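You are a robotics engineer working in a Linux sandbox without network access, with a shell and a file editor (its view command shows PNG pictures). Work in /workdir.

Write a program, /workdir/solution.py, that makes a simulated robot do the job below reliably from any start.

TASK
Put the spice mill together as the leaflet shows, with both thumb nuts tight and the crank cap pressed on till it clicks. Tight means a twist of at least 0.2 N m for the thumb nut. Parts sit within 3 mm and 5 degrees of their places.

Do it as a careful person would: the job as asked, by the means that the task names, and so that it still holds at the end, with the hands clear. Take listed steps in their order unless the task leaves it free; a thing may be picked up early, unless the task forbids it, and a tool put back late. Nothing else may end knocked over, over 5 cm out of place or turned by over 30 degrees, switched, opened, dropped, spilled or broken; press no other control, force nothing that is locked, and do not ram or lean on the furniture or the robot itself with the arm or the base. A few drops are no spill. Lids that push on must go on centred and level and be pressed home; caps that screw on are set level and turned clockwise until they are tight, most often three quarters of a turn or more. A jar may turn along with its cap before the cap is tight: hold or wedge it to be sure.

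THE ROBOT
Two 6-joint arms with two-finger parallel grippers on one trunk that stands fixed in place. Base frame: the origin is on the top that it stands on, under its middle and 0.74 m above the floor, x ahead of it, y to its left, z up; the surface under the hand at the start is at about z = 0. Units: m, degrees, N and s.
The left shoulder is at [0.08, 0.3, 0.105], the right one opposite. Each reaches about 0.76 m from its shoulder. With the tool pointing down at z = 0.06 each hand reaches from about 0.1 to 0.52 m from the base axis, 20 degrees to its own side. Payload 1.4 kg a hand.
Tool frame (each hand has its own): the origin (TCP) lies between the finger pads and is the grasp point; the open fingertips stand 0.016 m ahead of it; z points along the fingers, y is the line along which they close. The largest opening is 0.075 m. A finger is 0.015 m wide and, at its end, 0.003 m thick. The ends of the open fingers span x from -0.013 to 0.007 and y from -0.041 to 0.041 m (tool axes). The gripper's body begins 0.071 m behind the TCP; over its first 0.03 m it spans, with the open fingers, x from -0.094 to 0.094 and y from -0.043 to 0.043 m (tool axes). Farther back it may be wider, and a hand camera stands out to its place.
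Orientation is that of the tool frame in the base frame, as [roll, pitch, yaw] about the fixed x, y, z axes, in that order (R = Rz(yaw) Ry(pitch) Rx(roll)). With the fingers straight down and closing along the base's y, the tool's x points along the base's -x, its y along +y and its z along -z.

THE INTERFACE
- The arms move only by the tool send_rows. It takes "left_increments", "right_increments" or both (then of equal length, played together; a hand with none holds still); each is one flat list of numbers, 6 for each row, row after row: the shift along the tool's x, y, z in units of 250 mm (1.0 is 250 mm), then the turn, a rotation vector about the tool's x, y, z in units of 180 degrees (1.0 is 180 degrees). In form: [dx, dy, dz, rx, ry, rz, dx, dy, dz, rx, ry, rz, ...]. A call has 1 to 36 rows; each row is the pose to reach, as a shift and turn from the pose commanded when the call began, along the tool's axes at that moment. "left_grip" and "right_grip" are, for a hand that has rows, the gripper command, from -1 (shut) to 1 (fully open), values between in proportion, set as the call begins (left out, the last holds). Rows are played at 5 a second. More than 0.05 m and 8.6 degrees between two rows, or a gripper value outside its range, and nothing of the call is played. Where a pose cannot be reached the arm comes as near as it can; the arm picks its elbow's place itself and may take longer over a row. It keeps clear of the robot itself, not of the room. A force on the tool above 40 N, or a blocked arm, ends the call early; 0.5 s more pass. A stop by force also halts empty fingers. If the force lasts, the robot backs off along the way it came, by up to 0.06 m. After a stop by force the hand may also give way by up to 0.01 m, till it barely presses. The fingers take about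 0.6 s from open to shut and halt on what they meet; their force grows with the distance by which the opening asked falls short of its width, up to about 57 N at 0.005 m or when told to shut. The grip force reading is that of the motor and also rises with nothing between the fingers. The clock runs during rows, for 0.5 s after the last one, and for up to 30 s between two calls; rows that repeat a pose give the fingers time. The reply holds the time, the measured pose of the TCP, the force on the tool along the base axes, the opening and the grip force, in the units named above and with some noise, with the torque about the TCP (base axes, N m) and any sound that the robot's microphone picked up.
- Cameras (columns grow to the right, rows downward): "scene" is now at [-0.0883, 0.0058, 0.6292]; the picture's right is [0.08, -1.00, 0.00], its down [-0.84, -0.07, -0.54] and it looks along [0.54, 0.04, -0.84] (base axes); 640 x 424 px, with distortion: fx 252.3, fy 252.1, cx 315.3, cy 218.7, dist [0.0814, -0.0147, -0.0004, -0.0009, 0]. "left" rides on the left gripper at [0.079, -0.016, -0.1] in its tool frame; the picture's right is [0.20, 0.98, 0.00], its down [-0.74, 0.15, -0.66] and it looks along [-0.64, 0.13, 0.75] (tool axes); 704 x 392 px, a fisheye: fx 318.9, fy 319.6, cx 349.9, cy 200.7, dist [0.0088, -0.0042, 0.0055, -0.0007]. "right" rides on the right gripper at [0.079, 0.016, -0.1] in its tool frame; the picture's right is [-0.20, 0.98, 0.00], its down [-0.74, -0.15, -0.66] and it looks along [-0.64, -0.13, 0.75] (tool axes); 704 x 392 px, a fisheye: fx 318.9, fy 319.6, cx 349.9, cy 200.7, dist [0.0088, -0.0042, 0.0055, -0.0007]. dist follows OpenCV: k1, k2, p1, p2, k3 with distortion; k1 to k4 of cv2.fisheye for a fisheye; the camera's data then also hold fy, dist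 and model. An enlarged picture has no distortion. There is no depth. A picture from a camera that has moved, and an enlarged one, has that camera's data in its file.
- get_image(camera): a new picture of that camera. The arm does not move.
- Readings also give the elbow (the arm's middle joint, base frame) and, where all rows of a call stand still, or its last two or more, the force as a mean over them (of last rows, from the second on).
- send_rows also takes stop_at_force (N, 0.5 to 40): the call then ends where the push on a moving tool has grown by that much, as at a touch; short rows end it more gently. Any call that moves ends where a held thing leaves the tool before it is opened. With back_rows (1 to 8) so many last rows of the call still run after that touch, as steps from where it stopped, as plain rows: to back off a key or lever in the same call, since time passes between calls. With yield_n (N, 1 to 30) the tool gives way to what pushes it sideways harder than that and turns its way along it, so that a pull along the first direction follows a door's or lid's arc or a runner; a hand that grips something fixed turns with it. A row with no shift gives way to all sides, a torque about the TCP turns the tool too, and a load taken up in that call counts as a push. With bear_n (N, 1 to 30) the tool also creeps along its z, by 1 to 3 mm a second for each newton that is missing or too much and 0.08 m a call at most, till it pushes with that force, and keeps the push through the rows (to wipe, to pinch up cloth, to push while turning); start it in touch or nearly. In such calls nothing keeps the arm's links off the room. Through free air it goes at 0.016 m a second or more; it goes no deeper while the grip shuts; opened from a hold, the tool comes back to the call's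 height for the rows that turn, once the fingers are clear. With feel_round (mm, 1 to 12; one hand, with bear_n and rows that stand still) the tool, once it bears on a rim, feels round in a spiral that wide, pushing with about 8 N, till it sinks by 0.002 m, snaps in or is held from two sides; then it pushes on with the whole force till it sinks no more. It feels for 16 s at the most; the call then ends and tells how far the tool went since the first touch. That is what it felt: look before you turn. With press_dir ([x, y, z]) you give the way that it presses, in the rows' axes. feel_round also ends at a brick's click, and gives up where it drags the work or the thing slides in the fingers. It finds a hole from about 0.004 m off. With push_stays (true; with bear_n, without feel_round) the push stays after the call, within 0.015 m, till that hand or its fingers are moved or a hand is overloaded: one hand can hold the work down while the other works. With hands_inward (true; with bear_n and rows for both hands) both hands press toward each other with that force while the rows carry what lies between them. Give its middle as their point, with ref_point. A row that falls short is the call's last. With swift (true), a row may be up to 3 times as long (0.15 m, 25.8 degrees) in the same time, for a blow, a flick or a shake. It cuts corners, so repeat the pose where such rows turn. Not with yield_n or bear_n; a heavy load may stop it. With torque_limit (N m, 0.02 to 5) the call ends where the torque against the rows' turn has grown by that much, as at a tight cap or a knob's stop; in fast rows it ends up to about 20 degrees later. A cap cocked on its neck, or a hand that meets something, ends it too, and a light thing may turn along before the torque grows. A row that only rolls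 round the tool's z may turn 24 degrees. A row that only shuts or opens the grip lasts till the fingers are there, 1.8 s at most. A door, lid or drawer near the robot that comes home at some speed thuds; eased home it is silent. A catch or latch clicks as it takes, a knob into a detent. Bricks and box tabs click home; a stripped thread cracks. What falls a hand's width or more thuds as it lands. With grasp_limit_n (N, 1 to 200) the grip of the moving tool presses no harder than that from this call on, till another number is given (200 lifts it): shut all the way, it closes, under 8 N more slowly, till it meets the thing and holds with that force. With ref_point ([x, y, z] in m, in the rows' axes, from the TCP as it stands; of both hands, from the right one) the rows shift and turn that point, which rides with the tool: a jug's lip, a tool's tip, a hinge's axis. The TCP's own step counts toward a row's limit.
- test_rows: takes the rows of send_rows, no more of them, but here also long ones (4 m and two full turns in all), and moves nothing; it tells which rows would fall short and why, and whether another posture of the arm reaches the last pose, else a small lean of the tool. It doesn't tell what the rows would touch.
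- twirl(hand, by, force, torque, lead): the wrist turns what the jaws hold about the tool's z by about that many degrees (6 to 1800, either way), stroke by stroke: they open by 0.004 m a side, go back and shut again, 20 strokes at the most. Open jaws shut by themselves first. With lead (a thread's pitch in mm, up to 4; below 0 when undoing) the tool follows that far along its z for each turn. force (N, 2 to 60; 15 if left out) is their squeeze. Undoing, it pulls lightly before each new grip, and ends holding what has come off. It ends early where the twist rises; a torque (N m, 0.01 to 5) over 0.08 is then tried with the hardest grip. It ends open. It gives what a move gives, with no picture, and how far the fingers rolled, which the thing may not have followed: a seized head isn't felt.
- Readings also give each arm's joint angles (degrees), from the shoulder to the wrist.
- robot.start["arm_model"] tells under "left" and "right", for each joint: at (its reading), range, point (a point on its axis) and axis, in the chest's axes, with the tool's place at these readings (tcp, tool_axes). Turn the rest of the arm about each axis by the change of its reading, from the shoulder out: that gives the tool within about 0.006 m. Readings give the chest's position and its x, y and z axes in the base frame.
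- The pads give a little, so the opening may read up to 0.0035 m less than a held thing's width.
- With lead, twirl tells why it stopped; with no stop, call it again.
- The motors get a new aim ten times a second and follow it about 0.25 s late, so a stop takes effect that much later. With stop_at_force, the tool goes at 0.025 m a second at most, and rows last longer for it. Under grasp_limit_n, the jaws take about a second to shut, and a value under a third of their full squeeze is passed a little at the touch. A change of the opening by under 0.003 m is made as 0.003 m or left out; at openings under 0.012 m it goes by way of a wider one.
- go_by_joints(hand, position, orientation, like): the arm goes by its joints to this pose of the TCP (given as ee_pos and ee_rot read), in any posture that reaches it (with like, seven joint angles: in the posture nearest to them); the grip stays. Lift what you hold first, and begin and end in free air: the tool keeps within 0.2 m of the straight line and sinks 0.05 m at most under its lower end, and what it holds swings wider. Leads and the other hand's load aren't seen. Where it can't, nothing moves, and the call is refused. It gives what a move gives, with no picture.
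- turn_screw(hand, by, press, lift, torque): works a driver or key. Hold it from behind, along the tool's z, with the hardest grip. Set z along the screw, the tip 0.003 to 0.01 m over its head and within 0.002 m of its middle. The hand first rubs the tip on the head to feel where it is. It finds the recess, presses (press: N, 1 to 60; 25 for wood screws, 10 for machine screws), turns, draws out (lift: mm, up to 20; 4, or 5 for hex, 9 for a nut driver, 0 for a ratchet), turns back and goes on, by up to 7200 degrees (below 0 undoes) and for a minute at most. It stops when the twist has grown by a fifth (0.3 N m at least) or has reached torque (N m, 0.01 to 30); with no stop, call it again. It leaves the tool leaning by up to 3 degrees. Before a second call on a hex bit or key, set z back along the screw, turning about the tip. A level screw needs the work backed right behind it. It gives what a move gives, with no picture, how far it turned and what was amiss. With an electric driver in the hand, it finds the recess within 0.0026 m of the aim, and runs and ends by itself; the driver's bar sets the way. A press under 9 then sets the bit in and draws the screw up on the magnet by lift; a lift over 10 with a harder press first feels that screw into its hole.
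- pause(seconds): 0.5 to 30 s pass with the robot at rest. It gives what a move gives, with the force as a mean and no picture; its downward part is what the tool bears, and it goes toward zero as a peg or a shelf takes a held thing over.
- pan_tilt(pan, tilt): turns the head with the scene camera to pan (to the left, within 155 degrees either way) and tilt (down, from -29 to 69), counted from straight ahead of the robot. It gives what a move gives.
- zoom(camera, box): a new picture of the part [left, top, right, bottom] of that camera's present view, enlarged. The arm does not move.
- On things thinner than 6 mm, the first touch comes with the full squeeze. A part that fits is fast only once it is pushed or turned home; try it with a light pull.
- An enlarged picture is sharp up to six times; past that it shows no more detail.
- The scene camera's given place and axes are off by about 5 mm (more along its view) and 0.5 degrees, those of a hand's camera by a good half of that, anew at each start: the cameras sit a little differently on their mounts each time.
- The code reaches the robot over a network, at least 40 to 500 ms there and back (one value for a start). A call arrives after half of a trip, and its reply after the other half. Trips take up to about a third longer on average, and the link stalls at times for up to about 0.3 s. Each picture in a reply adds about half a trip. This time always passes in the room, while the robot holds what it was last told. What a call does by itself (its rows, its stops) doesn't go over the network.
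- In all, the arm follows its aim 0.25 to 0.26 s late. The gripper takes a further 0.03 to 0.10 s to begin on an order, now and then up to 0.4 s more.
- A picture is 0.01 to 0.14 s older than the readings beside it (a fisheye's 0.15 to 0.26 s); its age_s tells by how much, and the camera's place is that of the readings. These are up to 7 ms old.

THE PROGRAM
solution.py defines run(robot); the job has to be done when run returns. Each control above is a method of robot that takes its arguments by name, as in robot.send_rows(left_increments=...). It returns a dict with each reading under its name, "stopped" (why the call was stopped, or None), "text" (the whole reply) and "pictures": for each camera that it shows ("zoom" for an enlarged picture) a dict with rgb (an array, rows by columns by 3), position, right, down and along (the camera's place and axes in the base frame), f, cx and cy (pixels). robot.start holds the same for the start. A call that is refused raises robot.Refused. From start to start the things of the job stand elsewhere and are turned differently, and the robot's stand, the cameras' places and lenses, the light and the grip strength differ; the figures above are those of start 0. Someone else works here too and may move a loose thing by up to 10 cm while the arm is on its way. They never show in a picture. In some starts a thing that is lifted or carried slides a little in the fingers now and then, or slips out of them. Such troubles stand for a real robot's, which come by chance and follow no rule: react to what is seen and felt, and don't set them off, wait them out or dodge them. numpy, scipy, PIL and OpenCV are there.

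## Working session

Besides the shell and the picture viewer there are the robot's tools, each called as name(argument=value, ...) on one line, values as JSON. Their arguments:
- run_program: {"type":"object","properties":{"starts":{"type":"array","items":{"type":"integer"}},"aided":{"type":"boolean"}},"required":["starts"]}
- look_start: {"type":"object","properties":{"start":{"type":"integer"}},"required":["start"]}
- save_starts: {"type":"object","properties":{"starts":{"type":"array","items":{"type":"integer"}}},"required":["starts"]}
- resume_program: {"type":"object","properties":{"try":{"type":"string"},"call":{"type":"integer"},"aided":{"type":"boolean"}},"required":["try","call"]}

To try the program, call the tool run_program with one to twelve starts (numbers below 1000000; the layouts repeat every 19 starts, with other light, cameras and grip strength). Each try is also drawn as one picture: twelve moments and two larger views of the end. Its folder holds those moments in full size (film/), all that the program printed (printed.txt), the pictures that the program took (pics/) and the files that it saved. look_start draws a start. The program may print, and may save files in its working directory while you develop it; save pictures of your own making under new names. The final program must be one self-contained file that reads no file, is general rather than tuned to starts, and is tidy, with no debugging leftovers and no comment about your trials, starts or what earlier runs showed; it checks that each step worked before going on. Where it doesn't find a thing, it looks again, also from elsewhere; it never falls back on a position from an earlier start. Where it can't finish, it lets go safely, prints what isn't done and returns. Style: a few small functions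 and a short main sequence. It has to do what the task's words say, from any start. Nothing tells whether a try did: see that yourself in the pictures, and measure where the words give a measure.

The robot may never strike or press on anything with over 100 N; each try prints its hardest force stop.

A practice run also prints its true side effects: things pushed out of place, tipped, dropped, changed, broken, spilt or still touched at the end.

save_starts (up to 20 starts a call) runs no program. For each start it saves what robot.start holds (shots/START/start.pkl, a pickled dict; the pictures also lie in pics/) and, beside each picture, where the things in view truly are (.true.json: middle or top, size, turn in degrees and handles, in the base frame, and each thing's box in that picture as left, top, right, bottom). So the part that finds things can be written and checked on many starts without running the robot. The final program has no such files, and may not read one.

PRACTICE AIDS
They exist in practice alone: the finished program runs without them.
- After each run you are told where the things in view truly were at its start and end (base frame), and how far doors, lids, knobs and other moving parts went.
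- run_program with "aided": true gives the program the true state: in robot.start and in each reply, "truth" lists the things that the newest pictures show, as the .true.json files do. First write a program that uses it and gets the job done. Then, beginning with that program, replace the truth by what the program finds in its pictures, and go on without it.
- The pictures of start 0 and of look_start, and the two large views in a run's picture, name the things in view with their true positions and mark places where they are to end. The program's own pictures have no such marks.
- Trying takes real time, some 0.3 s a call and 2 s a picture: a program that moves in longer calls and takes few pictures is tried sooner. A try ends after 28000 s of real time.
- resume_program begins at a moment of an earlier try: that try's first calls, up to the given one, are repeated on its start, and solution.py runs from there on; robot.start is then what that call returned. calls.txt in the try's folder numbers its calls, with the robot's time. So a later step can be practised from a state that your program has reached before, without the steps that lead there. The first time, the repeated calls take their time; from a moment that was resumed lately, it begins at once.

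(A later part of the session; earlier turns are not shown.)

```bash
cd /workdir && cat src/f_view.py src/fa_survey.py
```

```text
# ---------------------------------------------------------------- seeing

def camera_pose(picture):
    T = pose(picture["position"])
    T[:3, :3] = Rotation.from_matrix(np.array([picture["right"], picture["down"], picture["along"]]).T).as_matrix()
    return T


class View:
    """A picture with its camera; finds the edges of shapes in it."""

    def __init__(self, picture, T, blinds=()):
        self.data, self.rgb, self.blinds, self.maps = picture, picture["rgb"], list(blinds), {}
        self.T, self.eye, self.f = T, T[:3, 3], picture["f"]
        self.size = np.array(self.rgb.shape[1::-1])
        tone = np.log(cv2.GaussianBlur(self.rgb.astype(np.float32), (0, 0), 1.0) + 20)
        tone += 0.7 * (tone - tone.mean(2, keepdims=True))
        self.slopes = [cv2.Sobel(tone, -1, dx, 1 - dx, scale=1 / 8) for dx in (1, 0)]
        self.faint = max(0.012, 3 * np.median(norm(self.slopes[0][::4, ::4], axis=2)))

    def pixels(self, points):
        c, k = apply(inv(self.T), points), self.data.get("dist")
        flat = c[..., :2] / np.maximum(c[..., 2:], 1e-4)
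        r = norm(flat, axis=-1, keepdims=True) + 1e-9
        if self.data.get("model") == "fisheye":
            flat *= np.arctan(r) / r * np.polyval([*k[3::-1], 1], np.arctan(r) ** 2)
        elif k is not None:
            flat *= np.polyval([k[4], k[1], k[0], 1], np.minimum(r, 2) ** 2)
        return flat * [self.f, self.data.get("fy", self.f)] + [self.data["cx"], self.data["cy"]]

    def inside(self, uv, border=3):
        return ((uv > border) & (uv < self.size - border)).all(-1)

    def box_round(self, point, radius, border=0):
        """A square of the picture that holds a ball, for an enlarged picture."""
        half = np.clip(self.f * radius / norm(point - self.eye), self.size[0] / 12, self.size[1] / 2 - 1)
        u, v = np.clip(self.pixels(point), half + np.array([border, 0]), self.size - half - (border, 0))
        return [int(x) for x in (u - half, v - half, u + half, v + half)]

    def edges(self, shape, T, others=(), most=500):
        """The shape's edge points that show in the picture, their pixels and their normals there."""
        points, along = shape.outline(T, self.eye, [*self.blinds, *others])
        uv = self.pixels(apply(T, points))
        normal = unit(self.pixels(apply(T, points + along * 1e-4)) - uv)[:, ::-1] * (1, -1)
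        keep = np.flatnonzero(self.inside(uv))
        keep = keep[np.linspace(0, len(keep), min(most, len(keep)), endpoint=False).astype(int)]
        return points[keep], uv[keep], normal[keep]

    def contrast(self, uv, normal):
        """How steeply the colour changes across edges with these normals at these pixels."""
        gx, gy = (cv2.remap(g, uv.astype(np.float32), None, cv2.INTER_LINEAR) for g in self.slopes)
        nx, ny = normal[:, 0, None, None], normal[:, 1, None, None]
        return np.maximum(norm(gx * nx + gy * ny, axis=2) - 0.7 * norm(gy * nx - gx * ny, axis=2), 0)

    def match(self, uv, normal, blur):
        """For each edge point, the offset to the likeliest picture edge near it and the trust in that."""
        offsets = np.arange(-int(3 * blur + 2), int(3 * blur + 3))
        line = uv[:, None] + offsets[:, None] * normal[:, None]
        g = sum(self.contrast(line + s * normal[:, None, ::-1] * (1, -1), normal) for s in (-1.5, 0, 1.5)) / 3
        before, g, after = g[:, :-2], g[:, 1:-1], g[:, 2:]
        place = offsets[1:-1] + np.clip(0.5 * (before - after) / (before + after - 2 * g - 1e-9), -0.5, 0.5)
        trust = ((g > before) & (g >= after)) * g ** 2 / (g ** 2 + self.faint ** 2) * np.exp(-0.5 * (place / blur) ** 2)
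        rows, best = np.arange(len(uv)), (trust * np.sqrt(g)).argmax(1)
        return place[rows, best], trust[rows, best]

    def windows(self, step, n):
        """Coarse maps of the edges in eight directions, as windows of n cells to each side."""
        if step not in self.maps:
            across = [norm(self.slopes[0] * math.cos(a) + self.slopes[1] * math.sin(a), axis=2) for a in np.arange(8) * np.pi / 8]
            clean = [cv2.dilate(np.maximum(across[k] - 0.7 * across[k - 4], 0), np.ones((step | 1, step | 1))) for k in range(8)]
            self.maps[step] = np.array([cv2.GaussianBlur((g / (g + 2 * self.faint))[::step, ::step], (0, 0), 0.8) for g in clean])
        padded = np.pad(self.maps[step], ((0, 0), (n, n + 1), (n, n + 1)))
        return np.lib.stride_tricks.sliding_window_view(padded, (2 * n + 1, 2 * n + 1), (1, 2))

    def search(self, shape, poses, reach, others=(), level=False):
        """Slides each pose by up to reach (mm) across the picture to where it fits best; gives them best first."""
        scale = self.f * MM / norm(apply(poses[0], shape.middle) - self.eye)
        step = max(1, int(np.ceil(reach * scale / 24)), int(0.6 * scale))
        n, found = int(reach * scale / step) + 1, []
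        windows = self.windows(step, n)
        for T in poses:
            points, uv, normal = self.edges(shape, T, others, most=200)
            bins = np.round(np.arctan2(normal[:, 1], normal[:, 0]) * 8 / np.pi).astype(int) % 8
            u, v = np.round(uv / step).astype(int).T
            scores = windows[bins, v, u].sum(0) / max(len(uv), 20)
            middle = apply(T, points.mean(0) if len(points) else shape.middle)
            goal = self.pixels(middle) + (np.array(np.unravel_index(scores.argmax(), scores.shape))[::-1] - n) * step
            ways = np.eye(3)[:2] if level else np.linalg.svd([middle - self.eye])[2][1:]
            for _ in range(2):
                here = self.pixels(middle)
                move = np.linalg.lstsq((self.pixels(middle + MM * ways) - here).T / MM, goal - here, rcond=None)[0] @ ways
                middle, T = middle + move, pose(move) @ T
            found.append((scores.max(), T))
        return [T for _, T in sorted(found, key=lambda pair: -pair[0])]

    def fit(self, shape, T, prior, doubt, frame, others=(), slack=2.0):
        """The pose near T that lays the shape's edges on the picture's, and the share of them that agree.

        doubt tells how far the prior pose may be off along (mm) and about (degrees) the axes of the frame."""
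        stiffness = 1 / (np.array(doubt) * UNITS + 1e-7)
        scale = MM * self.f / norm(apply(T, shape.middle) - self.eye)
        last = max(1.5, shape.rough * scale)
        for blur in np.r_[np.geomspace(max(2.0, slack * scale), last, 6), last, last]:
            points, uv, normal = self.edges(shape, T, others)
            if len(points) < 12:
                return T, 0.0
            offset, trust = self.match(uv, normal, blur)
            local = apply(inv(frame) @ T, points)
            rates = np.array([((self.pixels(apply(frame @ twist(d * 1e-5), local)) - uv) * normal).sum(1) for d in np.eye(6)]).T / 1e-5
            step, drift = np.zeros(6), untwist(inv(frame) @ T @ inv(prior) @ frame)
            for _ in range(4):
                weight = np.sqrt(trust / (1 + (2 * (offset - rates @ step) / blur) ** 2) * min(1, 60 / len(uv))) / (0.5 * blur)
                step = np.linalg.lstsq(np.vstack([rates * weight[:, None], np.diag(stiffness)]),
                                       np.r_[offset * weight, -drift * stiffness], rcond=None)[0]
            T = frame @ twist(step) @ inv(frame) @ T
        return T, trust.mean()

    def locate(self, shape, prior, doubt, frame=None, others=(), guesses=12, fits=3):
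        """Like fit, but from the best of several guesses within the doubt."""
        frame = prior if frame is None else frame
        spread = np.array(doubt) * UNITS
        poses = [frame @ twist(d * spread) @ inv(frame) @ prior for d in SCATTER[:guesses]]
        reach = 2 * max(doubt[:3]) + 2
        starts = self.search(shape, poses, reach, others, level=doubt[2] == 0)[:fits] + [prior]
        slack = min(3.0, 0.06 * shape.radius / MM + 0.3)
        results = [self.fit(shape, T, prior, doubt, frame, others, slack) for T in starts]
        return max(results, key=lambda result: result[1])


UNITS = np.repeat([MM, np.pi / 180], 3)
SCATTER = np.vstack([np.zeros(6), np.random.default_rng(0).uniform(-1.2, 1.2, (99, 6))])


# ---------------------------------------------------------------- telling things from the table

CELL = 2 * MM
TABLE = np.stack([*np.mgrid[0:360, -310:310] * CELL, np.zeros((360, 620))], -1)


def cover(shape, T, eye, margin=0):
    """The cells of the table that a shape hides from the eye, and a margin of cells round them."""
    mask = np.zeros(TABLE.shape[:2], np.uint8)
    for corners in shape.pieces:
        rays = apply(T, corners) - eye
        cells = (eye - TABLE[0, 0] + rays * eye[2] / np.maximum(-rays[:, 2:], 0.02))[:, 1::-1] / CELL
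        cv2.fillConvexPoly(mask, cv2.convexHull(cells.round().astype(np.int32)), 1)
    return cv2.dilate(mask, np.ones((2 * margin + 1,) * 2)) > 0


def open_table(view, known):
    """The cells of the table that show in the view beside the known shapes."""
    cells = view.inside(view.pixels(TABLE)) & (unit(TABLE - view.eye) @ view.T[:3, 2] > 0.5)
    for shape, T in (*known, *view.blinds):
        cells &= ~cover(shape, T, view.eye, 3)
    return cells


def tints(view, cells):
    """Which of these cells look warm (wood, brass) and which dark (steel) against the bare table."""
    tone = np.log(cv2.remap(view.rgb, view.pixels(TABLE).astype(np.float32), None, cv2.INTER_LINEAR) + 8.0)
    tone -= np.median(tone[cells], axis=0)
    light = np.where(cells, tone.mean(2), 0).astype(np.float32)
    light -= cv2.morphologyEx(light, cv2.MORPH_CLOSE, np.ones((41, 41)))
    return cells & (tone[..., 0] - tone[..., 2] > 0.4), cells & (light < -0.5)


def largest_patch(mask):
    count, labels, stats, _ = cv2.connectedComponentsWithStats(cv2.morphologyEx(mask.astype(np.uint8), cv2.MORPH_OPEN, np.ones((3, 3))))
    return labels == 1 + stats[1:, 4].argmax() if count > 1 and stats[1:, 4].max() >= 16 else None


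def best_stand(view, shape, poses, reach, others=(), doubt=(5, 5, 0, 0, 0, 5)):
    """The pose on the table, within reach (mm) of one of these, in which a shape fits best, and how well it does."""
    starts = view.search(shape, poses, reach, others, level=True)[:5]
    return max((view.fit(shape, T, T, doubt, T @ pose(shape.middle), others) for T in starts), key=lambda found: found[1])


def recognise(view, things, patch, known, cells, warm, dark):
    """Which of the things makes a patch on the table, and its pose."""
    spot, found = TABLE[patch].mean(0), [(0, None, None)]
    for thing in things:
        shape, turns = thing.shape, np.arange(0, 360 / thing.turns, 7.5 if thing.turns < 6 else 15)
        middle = spot + (view.eye - spot) * shape.middle[2] / view.eye[2]
        poses = [pose(middle * (1, 1, 0), z=turn) @ pose(shape.middle * (-1, -1, 0)) for turn in turns]
        if not 0.3 < cover(shape, poses[0], view.eye).sum() / patch.sum() < 7:
            continue
        T, share = best_stand(view, shape, poses, 0.6 * shape.radius / MM + 10, known)
        covered = cover(shape, T, view.eye)
        shown, filled = (covered & cells).sum(), (covered & (warm if thing.warm else warm | dark)).sum()
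        if DEBUG > 1: print(f'     {thing.name} share {share:.2f} shown {shown / covered.sum():.2f} filled {filled / max(shown, 1):.2f} of patch {(covered & patch).sum() / patch.sum():.2f}')
        explained = (covered & patch).sum() / patch.sum()
        if share > 0.55 and shown > min(400, (1.1 - share) * covered.sum()) and filled > 0.45 * shown and explained > 0.35:
            found.append((share ** 3 * explained ** 0.5, thing, T))
    return max(found, key=lambda option: option[0])[1:]
```

```bash
cd /workdir && cat src/g_arm.py src/h_plan.py
```

```text
# ---------------------------------------------------------------- an arm

class Arm:
    """An arm with its fingers and camera. Poses and joint angles are the true ones, as far as they are known."""

    def __init__(self, robot, name):
        self.robot, self.name, self.side = robot, name, 1 if name == "left" else -1
        self.usual_offset, self.offset, self.slack, self.motors = np.zeros((4, 6))
        self.part, self.hold, self.width = None, None, 0
        self.resting, self.sounds, self.mishaps = False, "", []
        self.lag = np.array([[-0.4, -1.65, -1.15, -1.3, -1.0, -0.95], [0.4, 1.3, 0.9, 1.2, 1.0, 1.0]])
        self.read(robot.start)
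        self.sent, self.sure = self.reading, False
        self.mount = self.given_mount = inv(self.reading) @ camera_pose(robot.start["pictures"][name])
        self.lens = View(robot.start["pictures"][name], self.mount)

    def read(self, reply):
        if DEBUG: self.reply = reply
        self.sounds += reply.get("heard") or ""
        self.reading = pose(reply[self.name + "_ee_pos"], *reply[self.name + "_ee_rot"])
        self.opening = reply[self.name + "_grip_width"] / MM
        self.force, self.torque = np.array(reply[self.name + "_wrist_force"]), np.array(reply[self.name + "_wrist_torque"])
        motors = np.delete(reply[self.name + "_joint angles"], 2)
        self.slack, self.motors = np.clip(self.slack - (motors - self.motors), -BACKLASH, BACKLASH), motors
        self.stopped = reply.get("stopped") or next((key for key in reply if "out of reach" in key), None)
        if self.stopped:
            self.sent, self.sure = self.reading, False

    @property
    def q(self):
        return inverse(self.side, self.reading) + self.offset + self.slack

    @property
    def T(self):
        return forward(self.side, self.q)

    @property
    def aim(self):
        return inverse(self.side, self.sent) + self.offset

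    def jump(self, q):
        """Goes by the robot's own joint move, after which the commanded pose is known for sure."""
        T = forward(self.side, q - self.offset)
        reply = self.robot.go_by_joints(hand=self.name, position=T[:3, 3].tolist(), like=np.insert(q, 2, 0).tolist(),
                                        orientation=Rotation.from_matrix(T[:3, :3]).as_euler("xyz", degrees=True).tolist())
        self.sent, self.sure = T, True
        self.read(reply)

    def play(self, aims, opening=None, **options):
        """Leads the joints through these aims, in rows as long as allowed."""
        last, rows, pace = self.aim - self.offset, [], 2.8 if options.get("swift") else 1
        for aim in np.clip(np.array(aims) - self.offset, LOW + 0.5, HIGH - 0.5):
            fifths = [forward(self.side, q) for q in np.linspace(last, aim, 6)]
            rates = np.array([apart(a, b, (0, 0, 0)) for a, b in zip(fifths, fifths[1:])]) * 5
            count = int(max(norm(rates[:, :3], axis=1).max() / 40, norm(rates[:, 3:], axis=1).max() / 8, abs(aim - last).max() / 9) / pace) + 1
            rows += [forward(self.side, q) for q in np.linspace(last, aim, count + 1)[1:]]
            last = aim
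        if opening is not None:
            options[self.name + "_grip"] = float(np.clip(opening / 37.5 - 1, -1, 1))
        for k in range(0, len(rows), 36):
            steps = [untwist(inv(self.sent) @ T) / np.repeat([0.25, np.pi], 3) for T in rows[k:k + 36]]
            reply = self.robot.send_rows(**{self.name + "_increments": np.ravel(steps).tolist()}, **options)
            self.sent = rows[k:k + 36][-1]
            if DEBUG: before = self.motors
            self.read(reply)
            if DEBUG: laglog(self, before, aims)
            if self.stopped:
                raise Trouble(f"the {self.name} arm was stopped ({self.stopped})")

    def lead(self, change):
        """How far ahead of the joints to aim so that they make this change against their friction."""
        way = np.clip(change / 0.15, -1, 1)
        return self.lag.mean(0) + way * ((self.lag[1] - self.lag[0]) / 2 + BACKLASH) - (1 - abs(way)) * self.slack

    def travel(self, waypoints, **options):
        """Moves through joint waypoints, pausing at each so that no corner is cut."""
        points = [self.q, *waypoints]
        aims = [b + self.lead(b - a) for a, b in zip(points, points[1:]) if abs(b - a).max() > 0.1 for _ in range(2)]
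        self.play(aims or [self.aim], **options)

    def adapt(self, before, way):
        """Learns by how much the joints that have just moved stay behind their aims."""
        for j in np.flatnonzero((self.motors - before) * way > 0.15):
            row = int(way[j] > 0)
            self.lag[row, j] += 0.4 * (self.aim[j] - self.offset[j] - self.motors[j] - self.lag[row, j])

    def follow(self, poses, **options):
        """Moves the tool through these poses, one a row."""
        path, before = np.array([inverse(self.side, T) for T in (self.T, *poses)]), self.motors
        leads = self.lead(np.diff(path, axis=0))
        self.play([path[0] + 0.7 * leads[0], *(path[1:] + leads), *[path[-1] + leads[-1]] * 2], **options)
        if norm(self.T[:3, 3] - poses[-1][:3, 3]) < min(5 * MM, 0.4 * norm((poses[-1] - forward(self.side, path[0]))[:3, 3])):
            self.adapt(before, np.sign(path[-1] - path[-2]) * (abs(path[-1] - path[-2]) > 0.15))

    def glide(self, T, step=8, **options):
        """Moves the tool along a straight line, by about step mm a row."""
        change = untwist(inv(self.T) @ T)
        count = int(max(norm(change[:3]) / MM, 2 * np.degrees(norm(change[3:]))) / step) + 1
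        self.follow([self.T @ twist(change * (k + 1) / count) for k in range(count)], **options)

    def best_nudge(self, T, point, within):
        """The change of as few joints as will do to bring the tool to a pose."""
        error, rates = apart(self.T, T, point) / within, jacobian(self.side, self.q, point) / np.array(within)[:, None]
        changes = [np.linalg.solve(used.T @ used + 0.1 * np.eye(6), used.T @ error) for used in rates * SUBSETS[:, None]]
        return min(changes, key=lambda d: ((error - rates @ d) ** 2).sum() + ((rates * (d != 0) * JITTER) ** 2).sum())

    def settle(self, T, point=(0, 0, 0), within=(1, 1, 1, 1, 1, 1), tries=6):
        """Nudges the joints until a point of the tool is at its place within so many mm and degrees."""
        extra = np.zeros(6)
        for _ in range(tries):
            if (abs(apart(self.T, T, point)) < within).all():
                break
            change, before = self.best_nudge(T, point, within), self.motors
            if DEBUG > 1: print('   settle', apart(self.T, T, point), 'want', change, end=' ')
            way = np.sign(change)
            aim = self.q + change + self.lead(way) + way * extra
            self.play([(self.aim + aim) / 2, aim, aim])
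            extra = np.where((self.motors - before) * way > 0.15, 0, extra + 0.15 * abs(way))
            self.adapt(before, way)
            if DEBUG > 1: print('got', self.motors - before)

    def dip(self, depth, point):
        """Lowers a point of the tool (mm) by the shoulder alone, which keeps it to a known line."""
        way = np.sign(depth) * np.eye(6)[1]
        goal = self.q[1] - depth / jacobian(self.side, self.q, point)[2, 1]
        for extra in (0, 0.3, 0.6, 0.9):
            change = (goal - self.q[1]) * abs(way)
            if change @ way < 0.15:
                break
            aim = self.q + change + self.lead(way) + extra * way
            self.play([(self.aim + aim) / 2, aim, aim])

    def press(self, force, point, shake=0.0):
        """Pushes a point of the tool with a force (N), shaking the joints loose by so many degrees if asked."""
        torques = np.degrees(jacobian(self.side, self.q, point)[:3].T * MM) @ force
        aim = self.q + self.lag.mean(0) + torques / STIFFNESS
        swing = np.sign(shake) * (self.lag[1] - self.lag[0]) / 2 + shake * np.array([0.3, 0, 0, 1, 1, 2])
        shakes = [aim + swing * np.cos(phase + np.array([0, 0, 0, 1.6, 0, 0.8])) * (1, 0, 0, 1, 1, 1) for phase in np.arange(16) * np.pi / 4]
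        self.play([(self.aim + aim) / 2, aim, *(shakes if shake else [aim] * 2), aim])

    def relax(self):
        """Takes the strain off the joints."""
        self.play([self.q + self.lead(np.zeros(6))] * 2)

    def grip(self, opening, **options):
        self.play([self.aim] * 2, opening=opening, **options)

    def holds(self):
        return self.part is not None and abs(self.opening - self.width + 1.5) < min(5, 0.45 * self.width)

    def cloud(self):
        points = hand_cloud(self.side, int(np.ceil(self.opening / 5)) * 5)
        return np.vstack([points, apply(self.hold, self.part.shape.cloud)]) if self.part else points

    def look(self, at=None, radius=0.0):
        """A picture from the hand; enlarged round a place, if one is given."""
        if at is None:
            picture = self.robot.get_image(camera=self.name)["pictures"][self.name]
        else:
            square = self.lens.box_round(apply(inv(self.T), at), radius, border=90)
            picture = self.robot.zoom(camera=self.name, box=square)["pictures"]["zoom"]
        self.reading = camera_pose(picture) @ inv(self.given_mount)
        return View(picture, self.T @ self.mount, [(fingers(round(self.opening)), self.T), (palm(self.side, round(self.opening)), self.T)])

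    def wake(self):
        """Lifts the hand out of the scene camera's way and checks its own camera."""
        self.play([[self.q[0], 0, 88, 75, 90, 0]], opening=75)
        self.travel([REST])
        self.jump(REST)
        self.align_camera()
        self.resting = True

    def align_camera(self):
        """Finds the camera's true place on the hand from where it sees the fingertips."""
        view, tips = self.look(self.T[:3, 3], 0.052), fingers(round(self.opening, 1))
        view.blinds = []
        T, share = view.locate(tips, self.T, (3, 3, 3, 0.1, 0.1, 0.4))
        if DEBUG: print('mount', self.name, untwist(inv(self.T) @ T) / UNITS, round(share, 2))
        self.mount = inv(T) @ self.T @ self.mount
        self.lens.T, self.lens.eye = self.mount, self.mount[:3, 3]

    def learn(self, seen, known):
        """Corrects the joint angles from a thing that was seen at one pose and is known to be at another."""
        self.offset = self.offset + inverse(self.side, known @ inv(seen) @ self.T) - self.q


JITTER = np.array([0.1, 0.2, 0.25, 0.18, 0.1, 0.1])
BACKLASH = np.array([0.17, 0, 0, 0, 0.15, 0.12])
SUBSETS = np.array(list(itertools.product((0, 1), repeat=6)))[1:]
STIFFNESS = np.radians([80, 80, 80, 10, 10, 10])
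REST = np.array([5, -25, 75, 60, 90, 0.0])


# ---------------------------------------------------------------- choosing how to take a part

TILTS = (0, 8, 16, 24, 32, 40, 48)


class Space:
    """What an arm must keep clear of while the other one rests. The robot guards its own body by its readings."""

    def __init__(self, arm, pieces):
        body = [(np.eye(4), c) for c in (MAST, *ROBOT.pieces)] + [(pose(p), LIMB) for p in limbs(-arm.side, REST)]
        body += [(forward(-arm.side, REST), HAND), (pose((0, 0.3, 0)), SHOULDER), (pose((0, -0.3, 0)), SHOULDER)]
        self.arm, self.room, self.body, self.upper_arm = arm, Room(body + pieces), Room(body), Room([(np.eye(4), UPPER_ARM)])

    def gaps(self, q, cloud):
        side, reading = self.arm.side, q - self.arm.usual_offset
        return np.r_[self.room.arm_gaps(side, q, cloud), self.body.arm_gaps(side, reading, cloud) - 4,
                     self.upper_arm.gaps(inv(arm_frames(side, q)[0]) @ forward(side, reading), cloud)]

    def clearance(self, q, cloud):
        return float(self.gaps(q, cloud).min())


def moved(T, x=0.0, y=0.0, z=0.0):
    """The pose shifted along the base axes (mm)."""
    return pose(np.array([x, y, z]) * MM) @ T


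def joint_room(arm, T):
    """How far (degrees) the joints are from their limits at a tool pose."""
    q = inverse(arm.side, T) - arm.offset
    return min((q - LOW).min(), (HIGH - q).min(), (155 - q[2]) / 2, (q[2] - 32) / 2)


def ease(arm, room, poses, opening):
    """How well the tool poses suit the arm: above 0 they can be done, and 10 is ample. Postures of a mishap count less."""
    joints = min(joint_room(arm, T) for T in poses) - 2
    if joints < -5:
        return 1.5 * joints
    postures = [inverse(arm.side, T) for T in poses]
    gap = min(room.clearance(q, hand_cloud(arm.side, opening)) for q in postures)
    return min(10, 1.5 * joints, gap - 3) - sum(5 * np.exp(-(norm(postures[0] - q) / 30) ** 2) for q in arm.mishaps)


def ease_table(arm, room, grip, part, T, entry=None):
    """The ease of taking a part at T, or of fitting it there from the entry, for each tilt and heading."""
    table = np.full((len(TILTS), len(ALL_ROUND)), -99.0)
    for (i, tilt), heading in itertools.product(enumerate(TILTS), grip.headings if entry is None else ALL_ROUND):
        hold = grip.tool(heading, tilt)
        tool, over = T @ hold, T @ grip.standoff(part, hold, 15)
        poses = [tool, moved(tool, z=25), over] if entry is None else [tool, moved(tool, *entry), moved(tool, *np.add(entry, (0, 0, 8)))]
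        score = ease(arm, room, poses, grip.opened(20 if entry is None else 10)) - 0.12 * tilt - 0.01 * abs(inverse(arm.side, tool)[5])
        if entry is None and score > -12:
            score -= np.clip(4 - room.room.gap(np.eye(4), np.linspace(apply(over, arm.lens.eye), tool[:3, 3], 20)), 0, 8)
        table[i, heading // 15] = score
    return table


def both(a, b):
    """The ease of doing two things: mainly that of the harder one."""
    return min(a, b) + 0.1 * min(abs(a - b), 10)


@dataclasses.dataclass
class Plan:
    """How a part is taken, and the pose to which it is brought."""
    ease: float
    arm: Arm = None
    grip: Grip = None
    tool: np.ndarray = None
    T: np.ndarray = None

    def __lt__(self, other):
        return self.ease < other.ease


def pair_up(part, arm, grip, taking, leaving, T):
    """The best plan for bringing a part to T, or to a turned pose in which it is the same."""
    score, tilt, heading, turn = max((both(taking[i, heading // 15], leaving[i, (heading + turn) // 15 % 24]), tilt, heading, turn)
                                     for i, tilt in enumerate(TILTS) for heading in grip.headings for turn in range(0, 360, 360 // part.turns))
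    return Plan(score, arm, grip, grip.tool(heading, tilt), T @ pose(z=turn))


def vantages(arm, room, point):
    """Tool poses, well clear of everything, from which the hand's camera has the point in view."""
    poses = []
    for yaw, tilt, distance in itertools.product(ALL_ROUND[::2], (0, 20, 40), (0.21, 0.29)):
        R = hand_down((0, 0, 0), yaw, tilt)
        T = pose(point - apply(R, arm.lens.eye + distance * unit(np.array([-0.42, 0.1 * arm.side, 0.9])))) @ R
        if joint_room(arm, T) > 6 and room.clearance(inverse(arm.side, T), hand_cloud(arm.side, 75)) > 40:
            poses.append(T)
    return poses


def raised(arm, q):
    """The posture q, and others above it that the arm can take."""
    bent = [q - (0, shoulder, elbow, 0, 0, 0) for shoulder, elbow in ((8, 0), (16, 0), (28, 0), (0, 20), (15, 20), (20, 45))]
    upright = [inverse(arm.side, moved(forward(arm.side, q), z=z)) for z in (60, 120)]

    def sound(p):
        wrist = pose(z=arm.side * p[0])[:2, :2] @ ((forward(arm.side, p) @ inv(WRIST_TO_TOOL))[:2, 3] - (0.06, 0.3 * arm.side))
        return wrist[0] > 0.07 and (p - arm.offset > LOW + 3).all() and (p - arm.offset < HIGH - 3).all()
    return [q] + [p for p in bent + upright if sound(p)]


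def route(arm, room, goal):
    """Joint waypoints to the goal that keep clear of the room; the hand rises as far as that takes."""
    cloud, start = arm.cloud(), arm.q
    ends = [(np.minimum(0.7 * gaps, gaps), q) for q in (start, goal) for gaps in [room.gaps(q, cloud)]]

    @functools.cache
    def margin(a, b):
        path = np.linspace(a, b, int(abs(np.subtract(b, a)).max() / 2.5) + 2)
        needs = np.min([gaps + 2.5 * abs(path - q).max(1, keepdims=True) for gaps, q in ends], axis=0).clip(None, 25)
        return min((room.gaps(q, cloud) - need).min() for q, need in zip(path, needs))
    ways = [np.array([start, up, over, goal]) for up in raised(arm, start) for over in raised(arm, goal)]
    ways.sort(key=lambda way: abs(np.diff(way, axis=0)).max(1).sum() + abs(way[1] - start).max() + abs(way[2] - goal).max())
    best = (-np.inf, None)
    for way in ways:
        legs = list(map(tuple, way))
        least = min(margin(*legs[:2]), margin(*legs[2:]))
        least = min(least, margin(*legs[1:3])) if least > best[0] else least
        if least > best[0]:
            best = least, way[1:]
        if least >= 0:
            break
    if DEBUG and best[0] < 0: print('route margin', best[0])
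    return best[1]
```

```bash
cd /workdir && cat src/i_bench.py
```

```text
# ---------------------------------------------------------------- the bench: what stands where

class Bench:
    def __init__(self, robot):
        self.robot, self.arms = robot, [Arm(robot, "left"), Arm(robot, "right")]
        self.parts = new_parts()
        self.drawer, self.ring, self.spindle, self.hopper, *self.nuts, self.crank, self.cap = self.parts
        self.mill, self.block, self.leaflet = Thing("mill", MILL), Thing("block", BLOCK, 4), Thing("leaflet", LEAFLET)
        self.overview, self.scene_fix, self.last_seen = None, np.eye(4), []

    def things(self, *but):
        held = [arm.part for arm in self.arms]
        return [t for t in (self.mill, self.block, self.leaflet, *self.parts) if t.T is not None and t not in (*but, *held)]

    def room(self, arm, *but):
        return Space(arm, [(np.eye(4), TOP), (self.mill.T, WALL)] + [piece for thing in self.things(*but) for piece in solid(thing)])

    def blinds(self, thing, view):
        """The shapes that may hide the thing in a view."""
        line = np.linspace(view.eye, apply(thing.T, thing.shape.middle), 30)
        shapes = [(t.shape, t.T) for t in self.things(thing, self.leaflet)]
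        shapes += [(arm.part.shape, arm.T @ arm.hold) for arm in self.arms if arm.part not in (None, thing)]
        return [(shape, T) for shape, T in shapes if norm(line - apply(T, shape.middle), axis=1).min() < shape.radius + thing.shape.radius + 0.01]

    def lose(self, thing):
        """Forgets a thing's pose, but for its place as a lead for the search."""
        self.last_seen, thing.T = [apply(thing.T, thing.shape.middle) * (1, 1, 0)], None

    def go(self, arm, T, **options):
        """Moves an arm round the things to a tool pose."""
        self.rest(*[other for other in self.arms if other is not arm or not arm.sure])
        arm.offset, arm.resting = arm.usual_offset, False
        arm.travel(route(arm, self.room(arm), inverse(arm.side, T)), **options)

    def rest(self, *arms):
        for arm in arms:
            if not arm.resting:
                arm.offset = arm.usual_offset
                arm.travel(route(arm, self.room(arm), REST))
            if not arm.sure:
                arm.jump(REST)
            arm.resting = True

    def scene(self, at=None, radius=0.0):
        """A picture from the scene camera; enlarged round a place, if one is given."""
        if at is None:
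            picture = self.robot.get_image(camera="scene")["pictures"]["scene"]
            self.overview = View(picture, self.scene_fix @ camera_pose(picture))
            return self.overview
        picture = self.robot.zoom(camera="scene", box=self.overview.box_round(at, radius))["pictures"]["zoom"]
        return View(picture, self.scene_fix @ camera_pose(picture))

    def find_mill(self):
        poses = [pose((0.32, y, 0), z=turn) for y in (-0.2, 0, 0.2) for turn in range(-66, 67, 6)]
        for pan in (25, -25, 0)[::-1]:
            self.robot.pan_tilt(pan=pan, tilt=58)
            T, share = best_stand(self.scene(), MILL, poses, 120)
            if DEBUG: print('mill', share, T[:2, 3], heading(T))
            if share > 0.55:
                self.mill.T = self.scene(apply(T, MILL.middle), 0.14).locate(MILL, T, (5, 5, 0, 0, 0, 2))[0]
                return
        raise Trouble("the mill is not to be seen")

    def scan(self, look):
        """Finds the missing things among the patches that stand out in a camera's view; gives the places of the others."""
        wide, unknown = None, []
        passed = (abs(apply(inv(self.mill.T), TABLE)[..., :2] + (0.045, 0)) > (0.405, 0.57)).any(-1)
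        for _ in range(16):
            missing = {t.shape: t for t in (self.block, *self.parts[::-1]) if t.T is None and t is not self.spindle}
            if not missing:
                break
            wide = wide or look()
            known = [(t.shape, t.T) for t in self.things()] + [(ROBOT, np.eye(4))]
            cells = open_table(wide, known)
            warm, dark = tints(wide, cells) if cells.any() else (cells, cells)
            patch = largest_patch((warm | dark) & ~passed)
            if patch is None:
                break
            close = look(TABLE[patch].mean(0), 0.04 + 1.5 * CELL * patch.sum() ** 0.5)
            thing, T = recognise(close, missing.values(), patch, known, cells, warm, dark)
            if DEBUG: print('  patch', TABLE[patch].mean(0)[:2], patch.sum(), thing and thing.name, snap(close, [(thing.shape, T, known)] if thing else [], 'patch'))
            if thing is None:
                passed |= patch
                unknown.append(TABLE[patch].mean(0))
                continue
            thing.T = T
            if thing is self.block and self.spindle.T is None:
                share = close.locate(SPINDLE, moved(T, z=8), (1, 1, 1, 1, 1, 1), others=known)[1]
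                if DEBUG: print('  spindle', share)
                self.spindle.T = moved(T, z=8) if share > 0.35 else None
        return unknown

    def find_leaflet(self):
        poses = [self.mill.T @ pose((0.17, y, 0), z=turn) for y in (-0.3, -0.1, 0.1, 0.3) for turn in range(-21, 22, 3)]
        T, share = best_stand(self.scene(), LEAFLET, poses, 130, [(MILL, self.mill.T)], (10, 10, 3, 0.5, 0.5, 3))
        if DEBUG: print('leaflet', share, T[:2, 3], heading(T))
        self.leaflet.T = T if share > 0.42 else None

    def on_mill(self, thing):
        return thing.T is not None and thing.T[2, 3] > 4 * MM and abs(apply(inv(self.mill.T) @ thing.T, thing.shape.middle)[:2]).max() < 0.1

    def survey(self):
        """Looks over the table with the scene camera, and finds anew all that is no longer where it was."""
        self.rest(*self.arms)
        view = self.scene()
        for thing in self.things(self.mill, self.leaflet, self.spindle):
            if thing.fitted or self.on_mill(thing):
                continue
            others = self.blinds(thing, view)
            shown = len(view.edges(thing.shape, thing.T, others)[0]) / (1 + len(view.edges(thing.shape, thing.T)[0]))
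            share = view.fit(thing.shape, thing.T, thing.T, (4, 4, 0, 0, 0, 2), thing.T, others, slack=5)[1]
            if DEBUG: print(f'  check {thing.name} shown {shown:.2f} share {share:.2f}')
            if shown > 0.5 and share < 0.55:
                self.lose(thing)
        if self.spindle in self.things() and not self.on_mill(self.spindle) and self.block.T is None:
            self.spindle.T = None
        if self.spindle.T is None:
            self.block.T = None
        return self.scan(self.scene)

    def hidden(self, points, eye):
        """How many of the points the things hide from the eye."""
        return np.any([t.shape.hides(apply(inv(t.T), points), apply(inv(t.T), eye)) for t in self.things()], axis=0).sum()

    def search(self, leads):
        """Looks with the hands, from close by, for parts that the scene camera did not show: at the leads, then round the mill."""
        usual = [(0.13, 0), (0.12, 0.16), (0.12, -0.16), (-0.16, 0), (0, 0.3), (0, -0.3), (-0.1, 0.42), (-0.1, -0.42)]
        for point in (*self.last_seen, *leads[:2], *[apply(self.mill.T, (x, y, 0)) for x, y in usual]):
            if all(part.T is not None for part in self.parts):
                return
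            options = [(self.hidden(point + lathe((45, 10), (15, 10), sides=12), apply(T, arm.lens.eye)) + 30 * norm(T[:3, 3] - point), arm, T)
                       for arm in self.arms for T in vantages(arm, self.room(arm), point)]
            if options:
                _, arm, T = min(options, key=lambda option: option[0])
                self.go(arm, T, opening=75)
                self.scan(arm.look)

    def sight(self, arm, doubt=(2, 2, 2, 0.6, 0.6, 0.6)):
        """Finds where the hand truly is from its view of the mill."""
        rough, before, arm.offset = doubt[0] > 5, arm.offset, arm.usual_offset
        view = arm.look() if rough else arm.look(apply(self.mill.T, (0, 0, 0.075)), 0.11)
        T, share = view.locate(MILL, self.mill.T, doubt, arm.T, self.blinds(self.mill, view), *((100, 6) if rough else ()))
        if DEBUG: print(f'  sight {share:.2f}', apart(arm.T, self.mill.T @ inv(T) @ arm.T, (0, 0, 0)), snap(view, [(MILL, T, self.blinds(self.mill, view))], 'sight'))
        if share > 0.55:
            arm.learn(T, self.mill.T)
        else:
            arm.offset = before
        return share > 0.55

    def sample_views(self, arm):
        """Looks at the mill from postures far apart; gives their joint readings and the mill's pose in the tool frame."""
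        poses, samples, tried = vantages(arm, self.room(arm), apply(self.mill.T, (0, 0, 0.06))), [], []
        while poses and len(samples) < 4 and len(tried) < 8:
            others = tried or [np.array([0, 0, 200, 0, 90, 0])]
            poses.sort(key=lambda T: min(norm((inverse(arm.side, T) - q) * (1, 2, 2, 1, 1, 0.5)) for q in others))
            self.go(arm, poses.pop(), opening=75)
            tried.append(arm.q)
            if self.sight(arm, (14, 14, 8, 4, 4, 4)):
                arm.usual_offset = arm.offset
                if self.sight(arm):
                    samples.append((arm.q - arm.offset, inv(arm.T) @ self.mill.T))
        if len(samples) < 2:
            raise Trouble(f"the {arm.name} hand does not see the mill")
        return samples

    def calibrate(self):
        """Finds the errors of the joint readings, and by how much the scene camera misplaces things."""
        def misfit(x):
            mill = moved(self.mill.T, *x[12:14]) @ pose(z=x[14])
            errors = [apart(mill, forward(arm.side, q + offset) @ seen, (0, 0, 0.06)) / (1, 1, 1, 0.4, 0.4, 0.4)
                      for arm, offset, views in zip(self.arms, (x[:6], x[6:12]), samples) for q, seen in views]
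            return np.r_[np.ravel(errors), x / np.r_[(1, 0.6, 0.6, 3, 3, 3) * 2, 12, 12, 1]]
        samples = [self.sample_views(arm) for arm in self.arms]
        x = least_squares(misfit, np.zeros(15), loss="soft_l1", f_scale=2).x
        if DEBUG: print('calib', x, 'rms', np.sqrt((misfit(x)[:-15] ** 2).mean()))
        self.arms[0].usual_offset, self.arms[1].usual_offset = x[:6], x[6:12]
        self.scene_fix = moved(self.mill.T, *x[12:14]) @ pose(z=x[14]) @ inv(self.mill.T)
        for thing in self.things():
            thing.T = self.scene_fix @ thing.T

    def spot(self, arm, part, doubt):
        """Finds a part anew from the hand, near where it is thought to be."""
        view = arm.look(apply(part.T, part.shape.middle), part.shape.radius + 2 * doubt[0] * MM)
        T, share = view.locate(part.shape, part.T, doubt, others=self.blinds(part, view))
        if DEBUG: print(f'  spot {part.name} {share:.2f}', apart(part.T, T, (0, 0, 0)), snap(view, [(part.shape, T, self.blinds(part, view))], 'spot'))
        if share > 0.5:
            part.T = T
        return share > 0.5
```

```bash
cd /workdir && cat src/j_handle.py
```

```text
# ---------------------------------------------------------------- handling parts

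DOWN = np.array([0, 0, -1.0])
PECKS = [(0, 0), (1.1, 0), (-1.1, 0), (0, 0.9), (0, -0.9), (2.2, 0), (-2.2, 0), (0, 0), (3.3, 0), (-3.3, 0)]


def measure_hold(bench, arm):
    """Measures how the part sits in the fingers; tells whether that was plain to see."""
    part, grasp = arm.part, arm.T @ pose((0, 0, 0.01))
    part.T = arm.T @ arm.hold
    if not arm.holds():
        raise Trouble(f"the {part.name} is not in the fingers")
    view = arm.look(apply(part.T, part.shape.middle), part.shape.radius + 8 * MM)
    others = bench.blinds(part, view)
    T, share = view.locate(part.shape, part.T, (1.5, 0.5, 1.5, 0.7, 1.5, 0.7), grasp, others)
    if share < 0.62:
        slid = view.locate(part.shape, part.T, (5, 0.7, 5, 3, 12, 8), grasp, others, guesses=100, fits=6)
        T, share = slid if slid[1] > share + 0.05 else (T, share)
    if DEBUG: print(f'  hold {part.name} {arm.opening:.1f} {arm.reply.get(arm.name + "_grasp_force")}N {share:.2f}', untwist(inv(arm.T) @ T @ inv(arm.hold)) / UNITS, apply(inv(arm.T) @ T, part.shape.middle) / MM, snap(view, [(part.shape, T, others)], 'hold'))
    if share > 0.45:
        arm.hold = inv(arm.T) @ T
    return share > 0.45


def check_hold(bench, arm):
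    before = arm.hold
    if not measure_hold(bench, arm) or norm(apart(before, arm.hold, (0, 0, 0))[3:]) > 10:
        raise Trouble(f"the {arm.part.name} sits askew in the fingers")


def way_out(bench, arm):
    """The shift (mm) that frees the held part from the table, or from the mill if it is there."""
    part = arm.part
    part.T = arm.T @ arm.hold
    off = (inv(bench.mill.T) @ part.T - part.seat)[:3, 3] / MM
    if part is bench.drawer and -55 < off[0] < 60 and abs(off[1]) < 15 and part.T[2, 3] < 0.02:
        return bench.mill.T[:3, :3] @ (-58 - off[0], 0, 0)
    return 0, 0, max(0, part.entry[2] + 6 - off[2]) if bench.on_mill(part) else 25


def reach_round(bench, part, plan):
    """Brings the open fingers round a part, by eye."""
    arm, (far, near) = plan.arm, (plan.grip.standoff(part, plan.tool, above) for above in (30, 5))
    bench.go(arm, part.T @ far, opening=plan.grip.opened(20))
    if not bench.spot(arm, part, (10, 10, 5, 1, 1, 4)):
        bench.lose(part)
        arm.glide(moved(arm.T, z=30))
        raise Trouble(f"the {part.name} is not where it was")
    if DEBUG: print('   far', apart(arm.T, part.T @ far, (0, 0, 0)))
    arm.glide(part.T @ near)
    bench.spot(arm, part, (2, 2, 2, 0.7, 0.7, 1))
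    if DEBUG: print('   near', apart(arm.T, part.T @ near, (0, 0, 0)))
    arm.settle(part.T @ near, (0, 0, 0.01), (2, 2, 3, 2, 2, 2), tries=3)
    arm.glide(part.T @ plan.tool, step=4)
    if DEBUG: print('   at', apart(arm.T, part.T @ plan.tool, (0, 0, 0)), arm.force)
    if norm(apart(arm.T, part.T @ plan.tool, (0, 0, 0))[:3]) > 9:
        arm.glide(part.T @ far)
        raise Trouble(f"the fingers do not get round the {part.name}")


def take(bench, part, plan):
    arm, grip = plan.arm, plan.grip
    reach_round(bench, part, plan)
    arm.settle(part.T @ plan.tool, (0, 0, 0.01), (1, 1, 1, 1.2, 1.2, 1.5))
    arm.grip(0, grasp_limit_n=200)
    arm.part, arm.hold, arm.width = part, inv(arm.T) @ part.T, grip.width
    arm.hold[1, 3] -= apply(arm.hold, (grip.shift * MM, 0, (grip.tips + 5) * MM))[1]
    arm.glide(moved(arm.T, *way_out(bench, arm)), step=5)
    check_hold(bench, arm)


def let_go(arm):
    """Takes the strain off, opens the fingers and backs away."""
    arm.relax()
    arm.grip(min(75, arm.width + 14))
    arm.glide(arm.T @ pose((0, 0, -35 * MM)))


def release(arm):
    part, arm.part = arm.part, None
    part.T = arm.T @ arm.hold
    let_go(arm)


def set_down(bench, arm, T):
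    bench.go(arm, moved(T, z=25) @ inv(arm.hold))
    measure_hold(bench, arm)
    arm.glide(moved(T, z=-4) @ inv(arm.hold), step=4)
    part = arm.part
    release(arm)
    part.T = pose((*part.T[:2, 3], T[2, 3]), z=heading(part.T))


def free_places(bench, part):
    """Places on the table, between the arms, with room for the part in any turn."""
    others = Room([piece for thing in bench.things(part) for piece in solid(thing)] + [(np.eye(4), c) for c in ROBOT.pieces]
                  + ([] if bench.drawer.fitted or part is bench.drawer else [(bench.mill.T, DRAWER_LANE)]))
    middle = part.shape.middle * (1, 1, 0)
    rim = lathe((norm(part.shape.corners[:, :2] - middle[:2], axis=1).max() / MM, 5), (0, 5), sides=16)
    places = [(others.gap(pose((x, y, 0)), rim), (x, y, 0)) for x in np.arange(0.13, 0.46, 0.03) for y in np.arange(-0.39, 0.4, 0.03)
              if (abs(apply(inv(bench.mill.T), (x, y, 0))[:2] + (0.03, 0)) < (0.27, 0.48)).all()]
    chosen = []
    for gap, place in sorted(places, key=lambda p: 60 * abs(p[1][1]) - min(p[0], 40)):
        if gap > 10 and len(chosen) < 12 and all(norm(np.subtract(place, other)) > 0.065 for other in chosen):
            chosen.append(place)
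    return chosen


def free_hands(bench):
    """After a mishap: puts back on the table a part that is still held, and forgets the place of one that is lost."""
    for arm in bench.arms:
        part = arm.part
        if arm.holds():
            arm.glide(moved(arm.T, *way_out(bench, arm)), step=5)
            room, places = bench.room(arm), [pose(place, z=turn) @ pose(part.shape.middle * (-1, -1, 0))
                                             for place in free_places(bench, part) for turn in ALL_ROUND[::2]]
            places = [moved(bench.block.T, z=8) @ pose(z=turn) for turn in ALL_ROUND] if part is bench.spindle else places
            set_down(bench, arm, max(places, key=lambda T: ease(arm, room, [T @ inv(arm.hold)], min(75, arm.width + 14))))
        elif part:
            part.T, arm.part = arm.T @ arm.hold, None
            bench.lose(part)
            let_go(arm)


def fitting_tables(bench, part):
    """The ease tables at the part's seat, for each arm and grip."""
    ignored = [p for p in bench.parts if part is bench.drawer and in_lane(bench, p)]
    seat, entry = bench.mill.T @ part.seat, bench.mill.T[:3, :3] @ part.entry
    return {(arm, grip): grey_opening(ease_table(arm, bench.room(arm, part, *ignored), grip, part, seat, entry), (1, part.swing // 15 + 1), mode="wrap")
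            for arm in bench.arms for grip in part.grips if grip.fits}


def in_lane(bench, part):
    return part.T is not None and Room([(bench.mill.T, DRAWER_LANE)]).gap(part.T, part.shape.cloud) < 0


def plan_fit(bench, part, T, rooms, fitting):
    """The best plan for taking the part from T straight to its seat."""
    return max(pair_up(part, arm, grip, ease_table(arm, rooms[arm], grip, part, T), table, bench.mill.T @ part.seat)
               for (arm, grip), table in fitting.items())


def best_reach(bench, part, grip, T, entry=None):
    """The arm and the hand's turn with which a grip on a part at T is easiest."""
    tables = [ease_table(arm, bench.room(arm, part), grip, part, T, entry) for arm in bench.arms]
    k, i, j = np.unravel_index(np.argmax(tables), np.shape(tables))
    if DEBUG: print('reach', round(np.max(tables), 1), k, TILTS[i], ALL_ROUND[j])
    return Plan(np.max(tables), bench.arms[k], grip, grip.tool(ALL_ROUND[j], TILTS[i]), T)


def plan_relay(bench, part, rooms, fitting):
    """The best plan for moving the part to a place on the table from which it can be fitted."""
    takings = {(arm, grip): ease_table(arm, room, grip, part, part.T) for arm, room in rooms.items() for grip in part.grips}
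    best = Plan(-np.inf)
    for place, turn in itertools.product(free_places(bench, part), range(0, 360 // part.turns, 30)):
        T = pose(place, z=turn) @ pose(part.shape.middle * (-1, -1, 0))
        onward = plan_fit(bench, part, T, rooms, fitting).ease
        for (arm, grip), taking in takings.items():
            if min(onward, taking.max()) + 0.7 > best.ease:
                plan = pair_up(part, arm, grip, taking, ease_table(arm, rooms[arm], grip, part, T), T)
                best = max(best, dataclasses.replace(plan, ease=both(plan.ease, onward)))
    return best


def fetch(bench, part, aside=False):
    """Takes the part with a hand that can fit it, moving it over the table first if need be; or just moves it aside."""
    if part.T is None:
        raise Trouble(f"the {part.name} is not to be found")
    for _ in range(3):
        rooms, fitting = {arm: bench.room(arm, part) for arm in bench.arms}, fitting_tables(bench, part)
        direct = Plan(-np.inf) if aside else plan_fit(bench, part, part.T, rooms, fitting)
        relay = Plan(-np.inf) if direct.ease > 0 or part is bench.spindle else plan_relay(bench, part, rooms, fitting)
        if DEBUG and direct.arm: print('plan', part.name, round(direct.ease, 1), direct.arm.name + str(direct.grip.shift), round(180 - lean(direct.tool)), round(heading(direct.tool @ pose(y=180))))
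        if DEBUG and relay.arm: print('relay', round(relay.ease, 1), relay.arm.name, part.name, relay.grip.shift, round(180 - lean(relay.tool)), relay.T[:2, 3], round(heading(relay.T)))
        if max(direct, relay).ease < -8:
            break
        if direct.ease + 2 > relay.ease:
            take(bench, part, direct)
            return direct.arm, direct.T
        take(bench, part, relay)
        set_down(bench, relay.arm, relay.T)
        if aside:
            return relay.arm, relay.T
    raise Trouble(f"no hand can take the {part.name}")


def align(bench, arm, T, within=(0.4, 0.4, 1, 0.8, 0.8, 1), point=(0, 0, 0), rounds=4):
    """Brings a point of the held part to its place in a pose near the mill, by eye."""
    check_hold(bench, arm)
    for _ in range(rounds):
        bench.sight(arm)
        at = apply(arm.hold, point)
        error = apart(arm.T, T @ inv(arm.hold), at)
        if DEBUG: print('  align', error)
        if (abs(error) < np.multiply(within, 1.3)).all():
            break
        if abs(error).max() > 4:
            arm.glide(T @ inv(arm.hold), step=4)
        arm.settle(T @ inv(arm.hold), at, within)


def advance(arm, T, way, stride=6):
    """Moves the held part along a way to a pose, in short strides; tells how far (mm) from there it is held up."""
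    def left():
        return (T - arm.T @ arm.hold)[:3, 3] @ way / MM
    stalls = 0
    while left() > 1.2 and stalls < 3:
        before, step = left(), min(left(), stride)
        arm.glide(moved(T, *(way * (step - before))) @ inv(arm.hold), step=3)
        if DEBUG: print('   advance', round(before - step, 1), apart(T, arm.T @ arm.hold, (0, 0, 0)), arm.force)
        if before - left() < 0.5 * step and left() > 1.2:
            arm.press(way * (4 + 2 * stalls), arm.hold[:3, 3], shake=0.5)
            if DEBUG: print('   shake', apart(T, arm.T @ arm.hold, (0, 0, 0)), arm.force)
            T = pose((arm.T @ arm.hold - T)[:3, 3] + way * left() * MM) @ T
            stalls += 1 if before - left() > 1.5 else 2
    return left()


def height(arm, seat):
    return (arm.T @ arm.hold - seat)[2, 3] / MM


def lower(bench, arm, seat, touch, goal, within=(0.5, 0.5, 1, 0.8, 0.8, 3), point=(0, 0, 0)):
    """Lowers the held part past the height (mm over its seat) where it can catch, trying a little aside if it does."""
    at = apply(arm.hold, point)
    if arm.part.turns == 24:
        seat = pose(seat[:3, 3], z=heading(arm.T @ arm.hold))
    for peck in PECKS:
        target = moved(seat, *(pose(z=heading(arm.T))[:2, :2] @ peck))
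        slant = jacobian(arm.side, inverse(arm.side, moved(target, z=touch) @ inv(arm.hold)), at)[:3, 1]
        align(bench, arm, moved(target, *(3 * slant / slant[2] + (0, 0, touch))), within, point)
        arm.dip(height(arm, seat) - touch + 4, at)
        if DEBUG: print('   dip', peck, apart(moved(target, z=touch), arm.T @ arm.hold, point), arm.force)
        if height(arm, seat) > touch - 2.5:
            arm.press(DOWN * 3, at, shake=0.5)
            if DEBUG: print('   dip shake', apart(moved(target, z=touch), arm.T @ arm.hold, point), arm.force)
        if height(arm, seat) < touch - 2.5 and advance(arm, moved(target, z=goal), DOWN) < 4:
            return
        if height(arm, seat) < touch - 5:
            arm.glide(moved(target, z=touch) @ inv(arm.hold), step=3)
        arm.dip(height(arm, seat) - touch - 3, at)
    raise Trouble(f"the {arm.part.name} does not go in")


def confirm(bench, arm, part, seat, play=1.5):
    """Checks by eye that a part sits on its seat, in which it may have so many degrees of play."""
    part.T = seat
    bench.sight(arm)
    seen = bench.spot(arm, part, (1, 1, 3, play, play, play) if part.entry[2] else (3, 1, 1, 1, 1, 1))
    error = apart(seat, part.T, (0, 0, 0))
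    if DEBUG: print('  confirm', part.name, seen, error)
    if DEBUG: bias(bench, arm, part, 'seat', seat)
    if not seen or norm(error[:3]) > 2.3 + play / 5 or norm(error[3:5]) > 2.5 + play:
        raise Trouble(f"the {part.name} is not on its seat")
```

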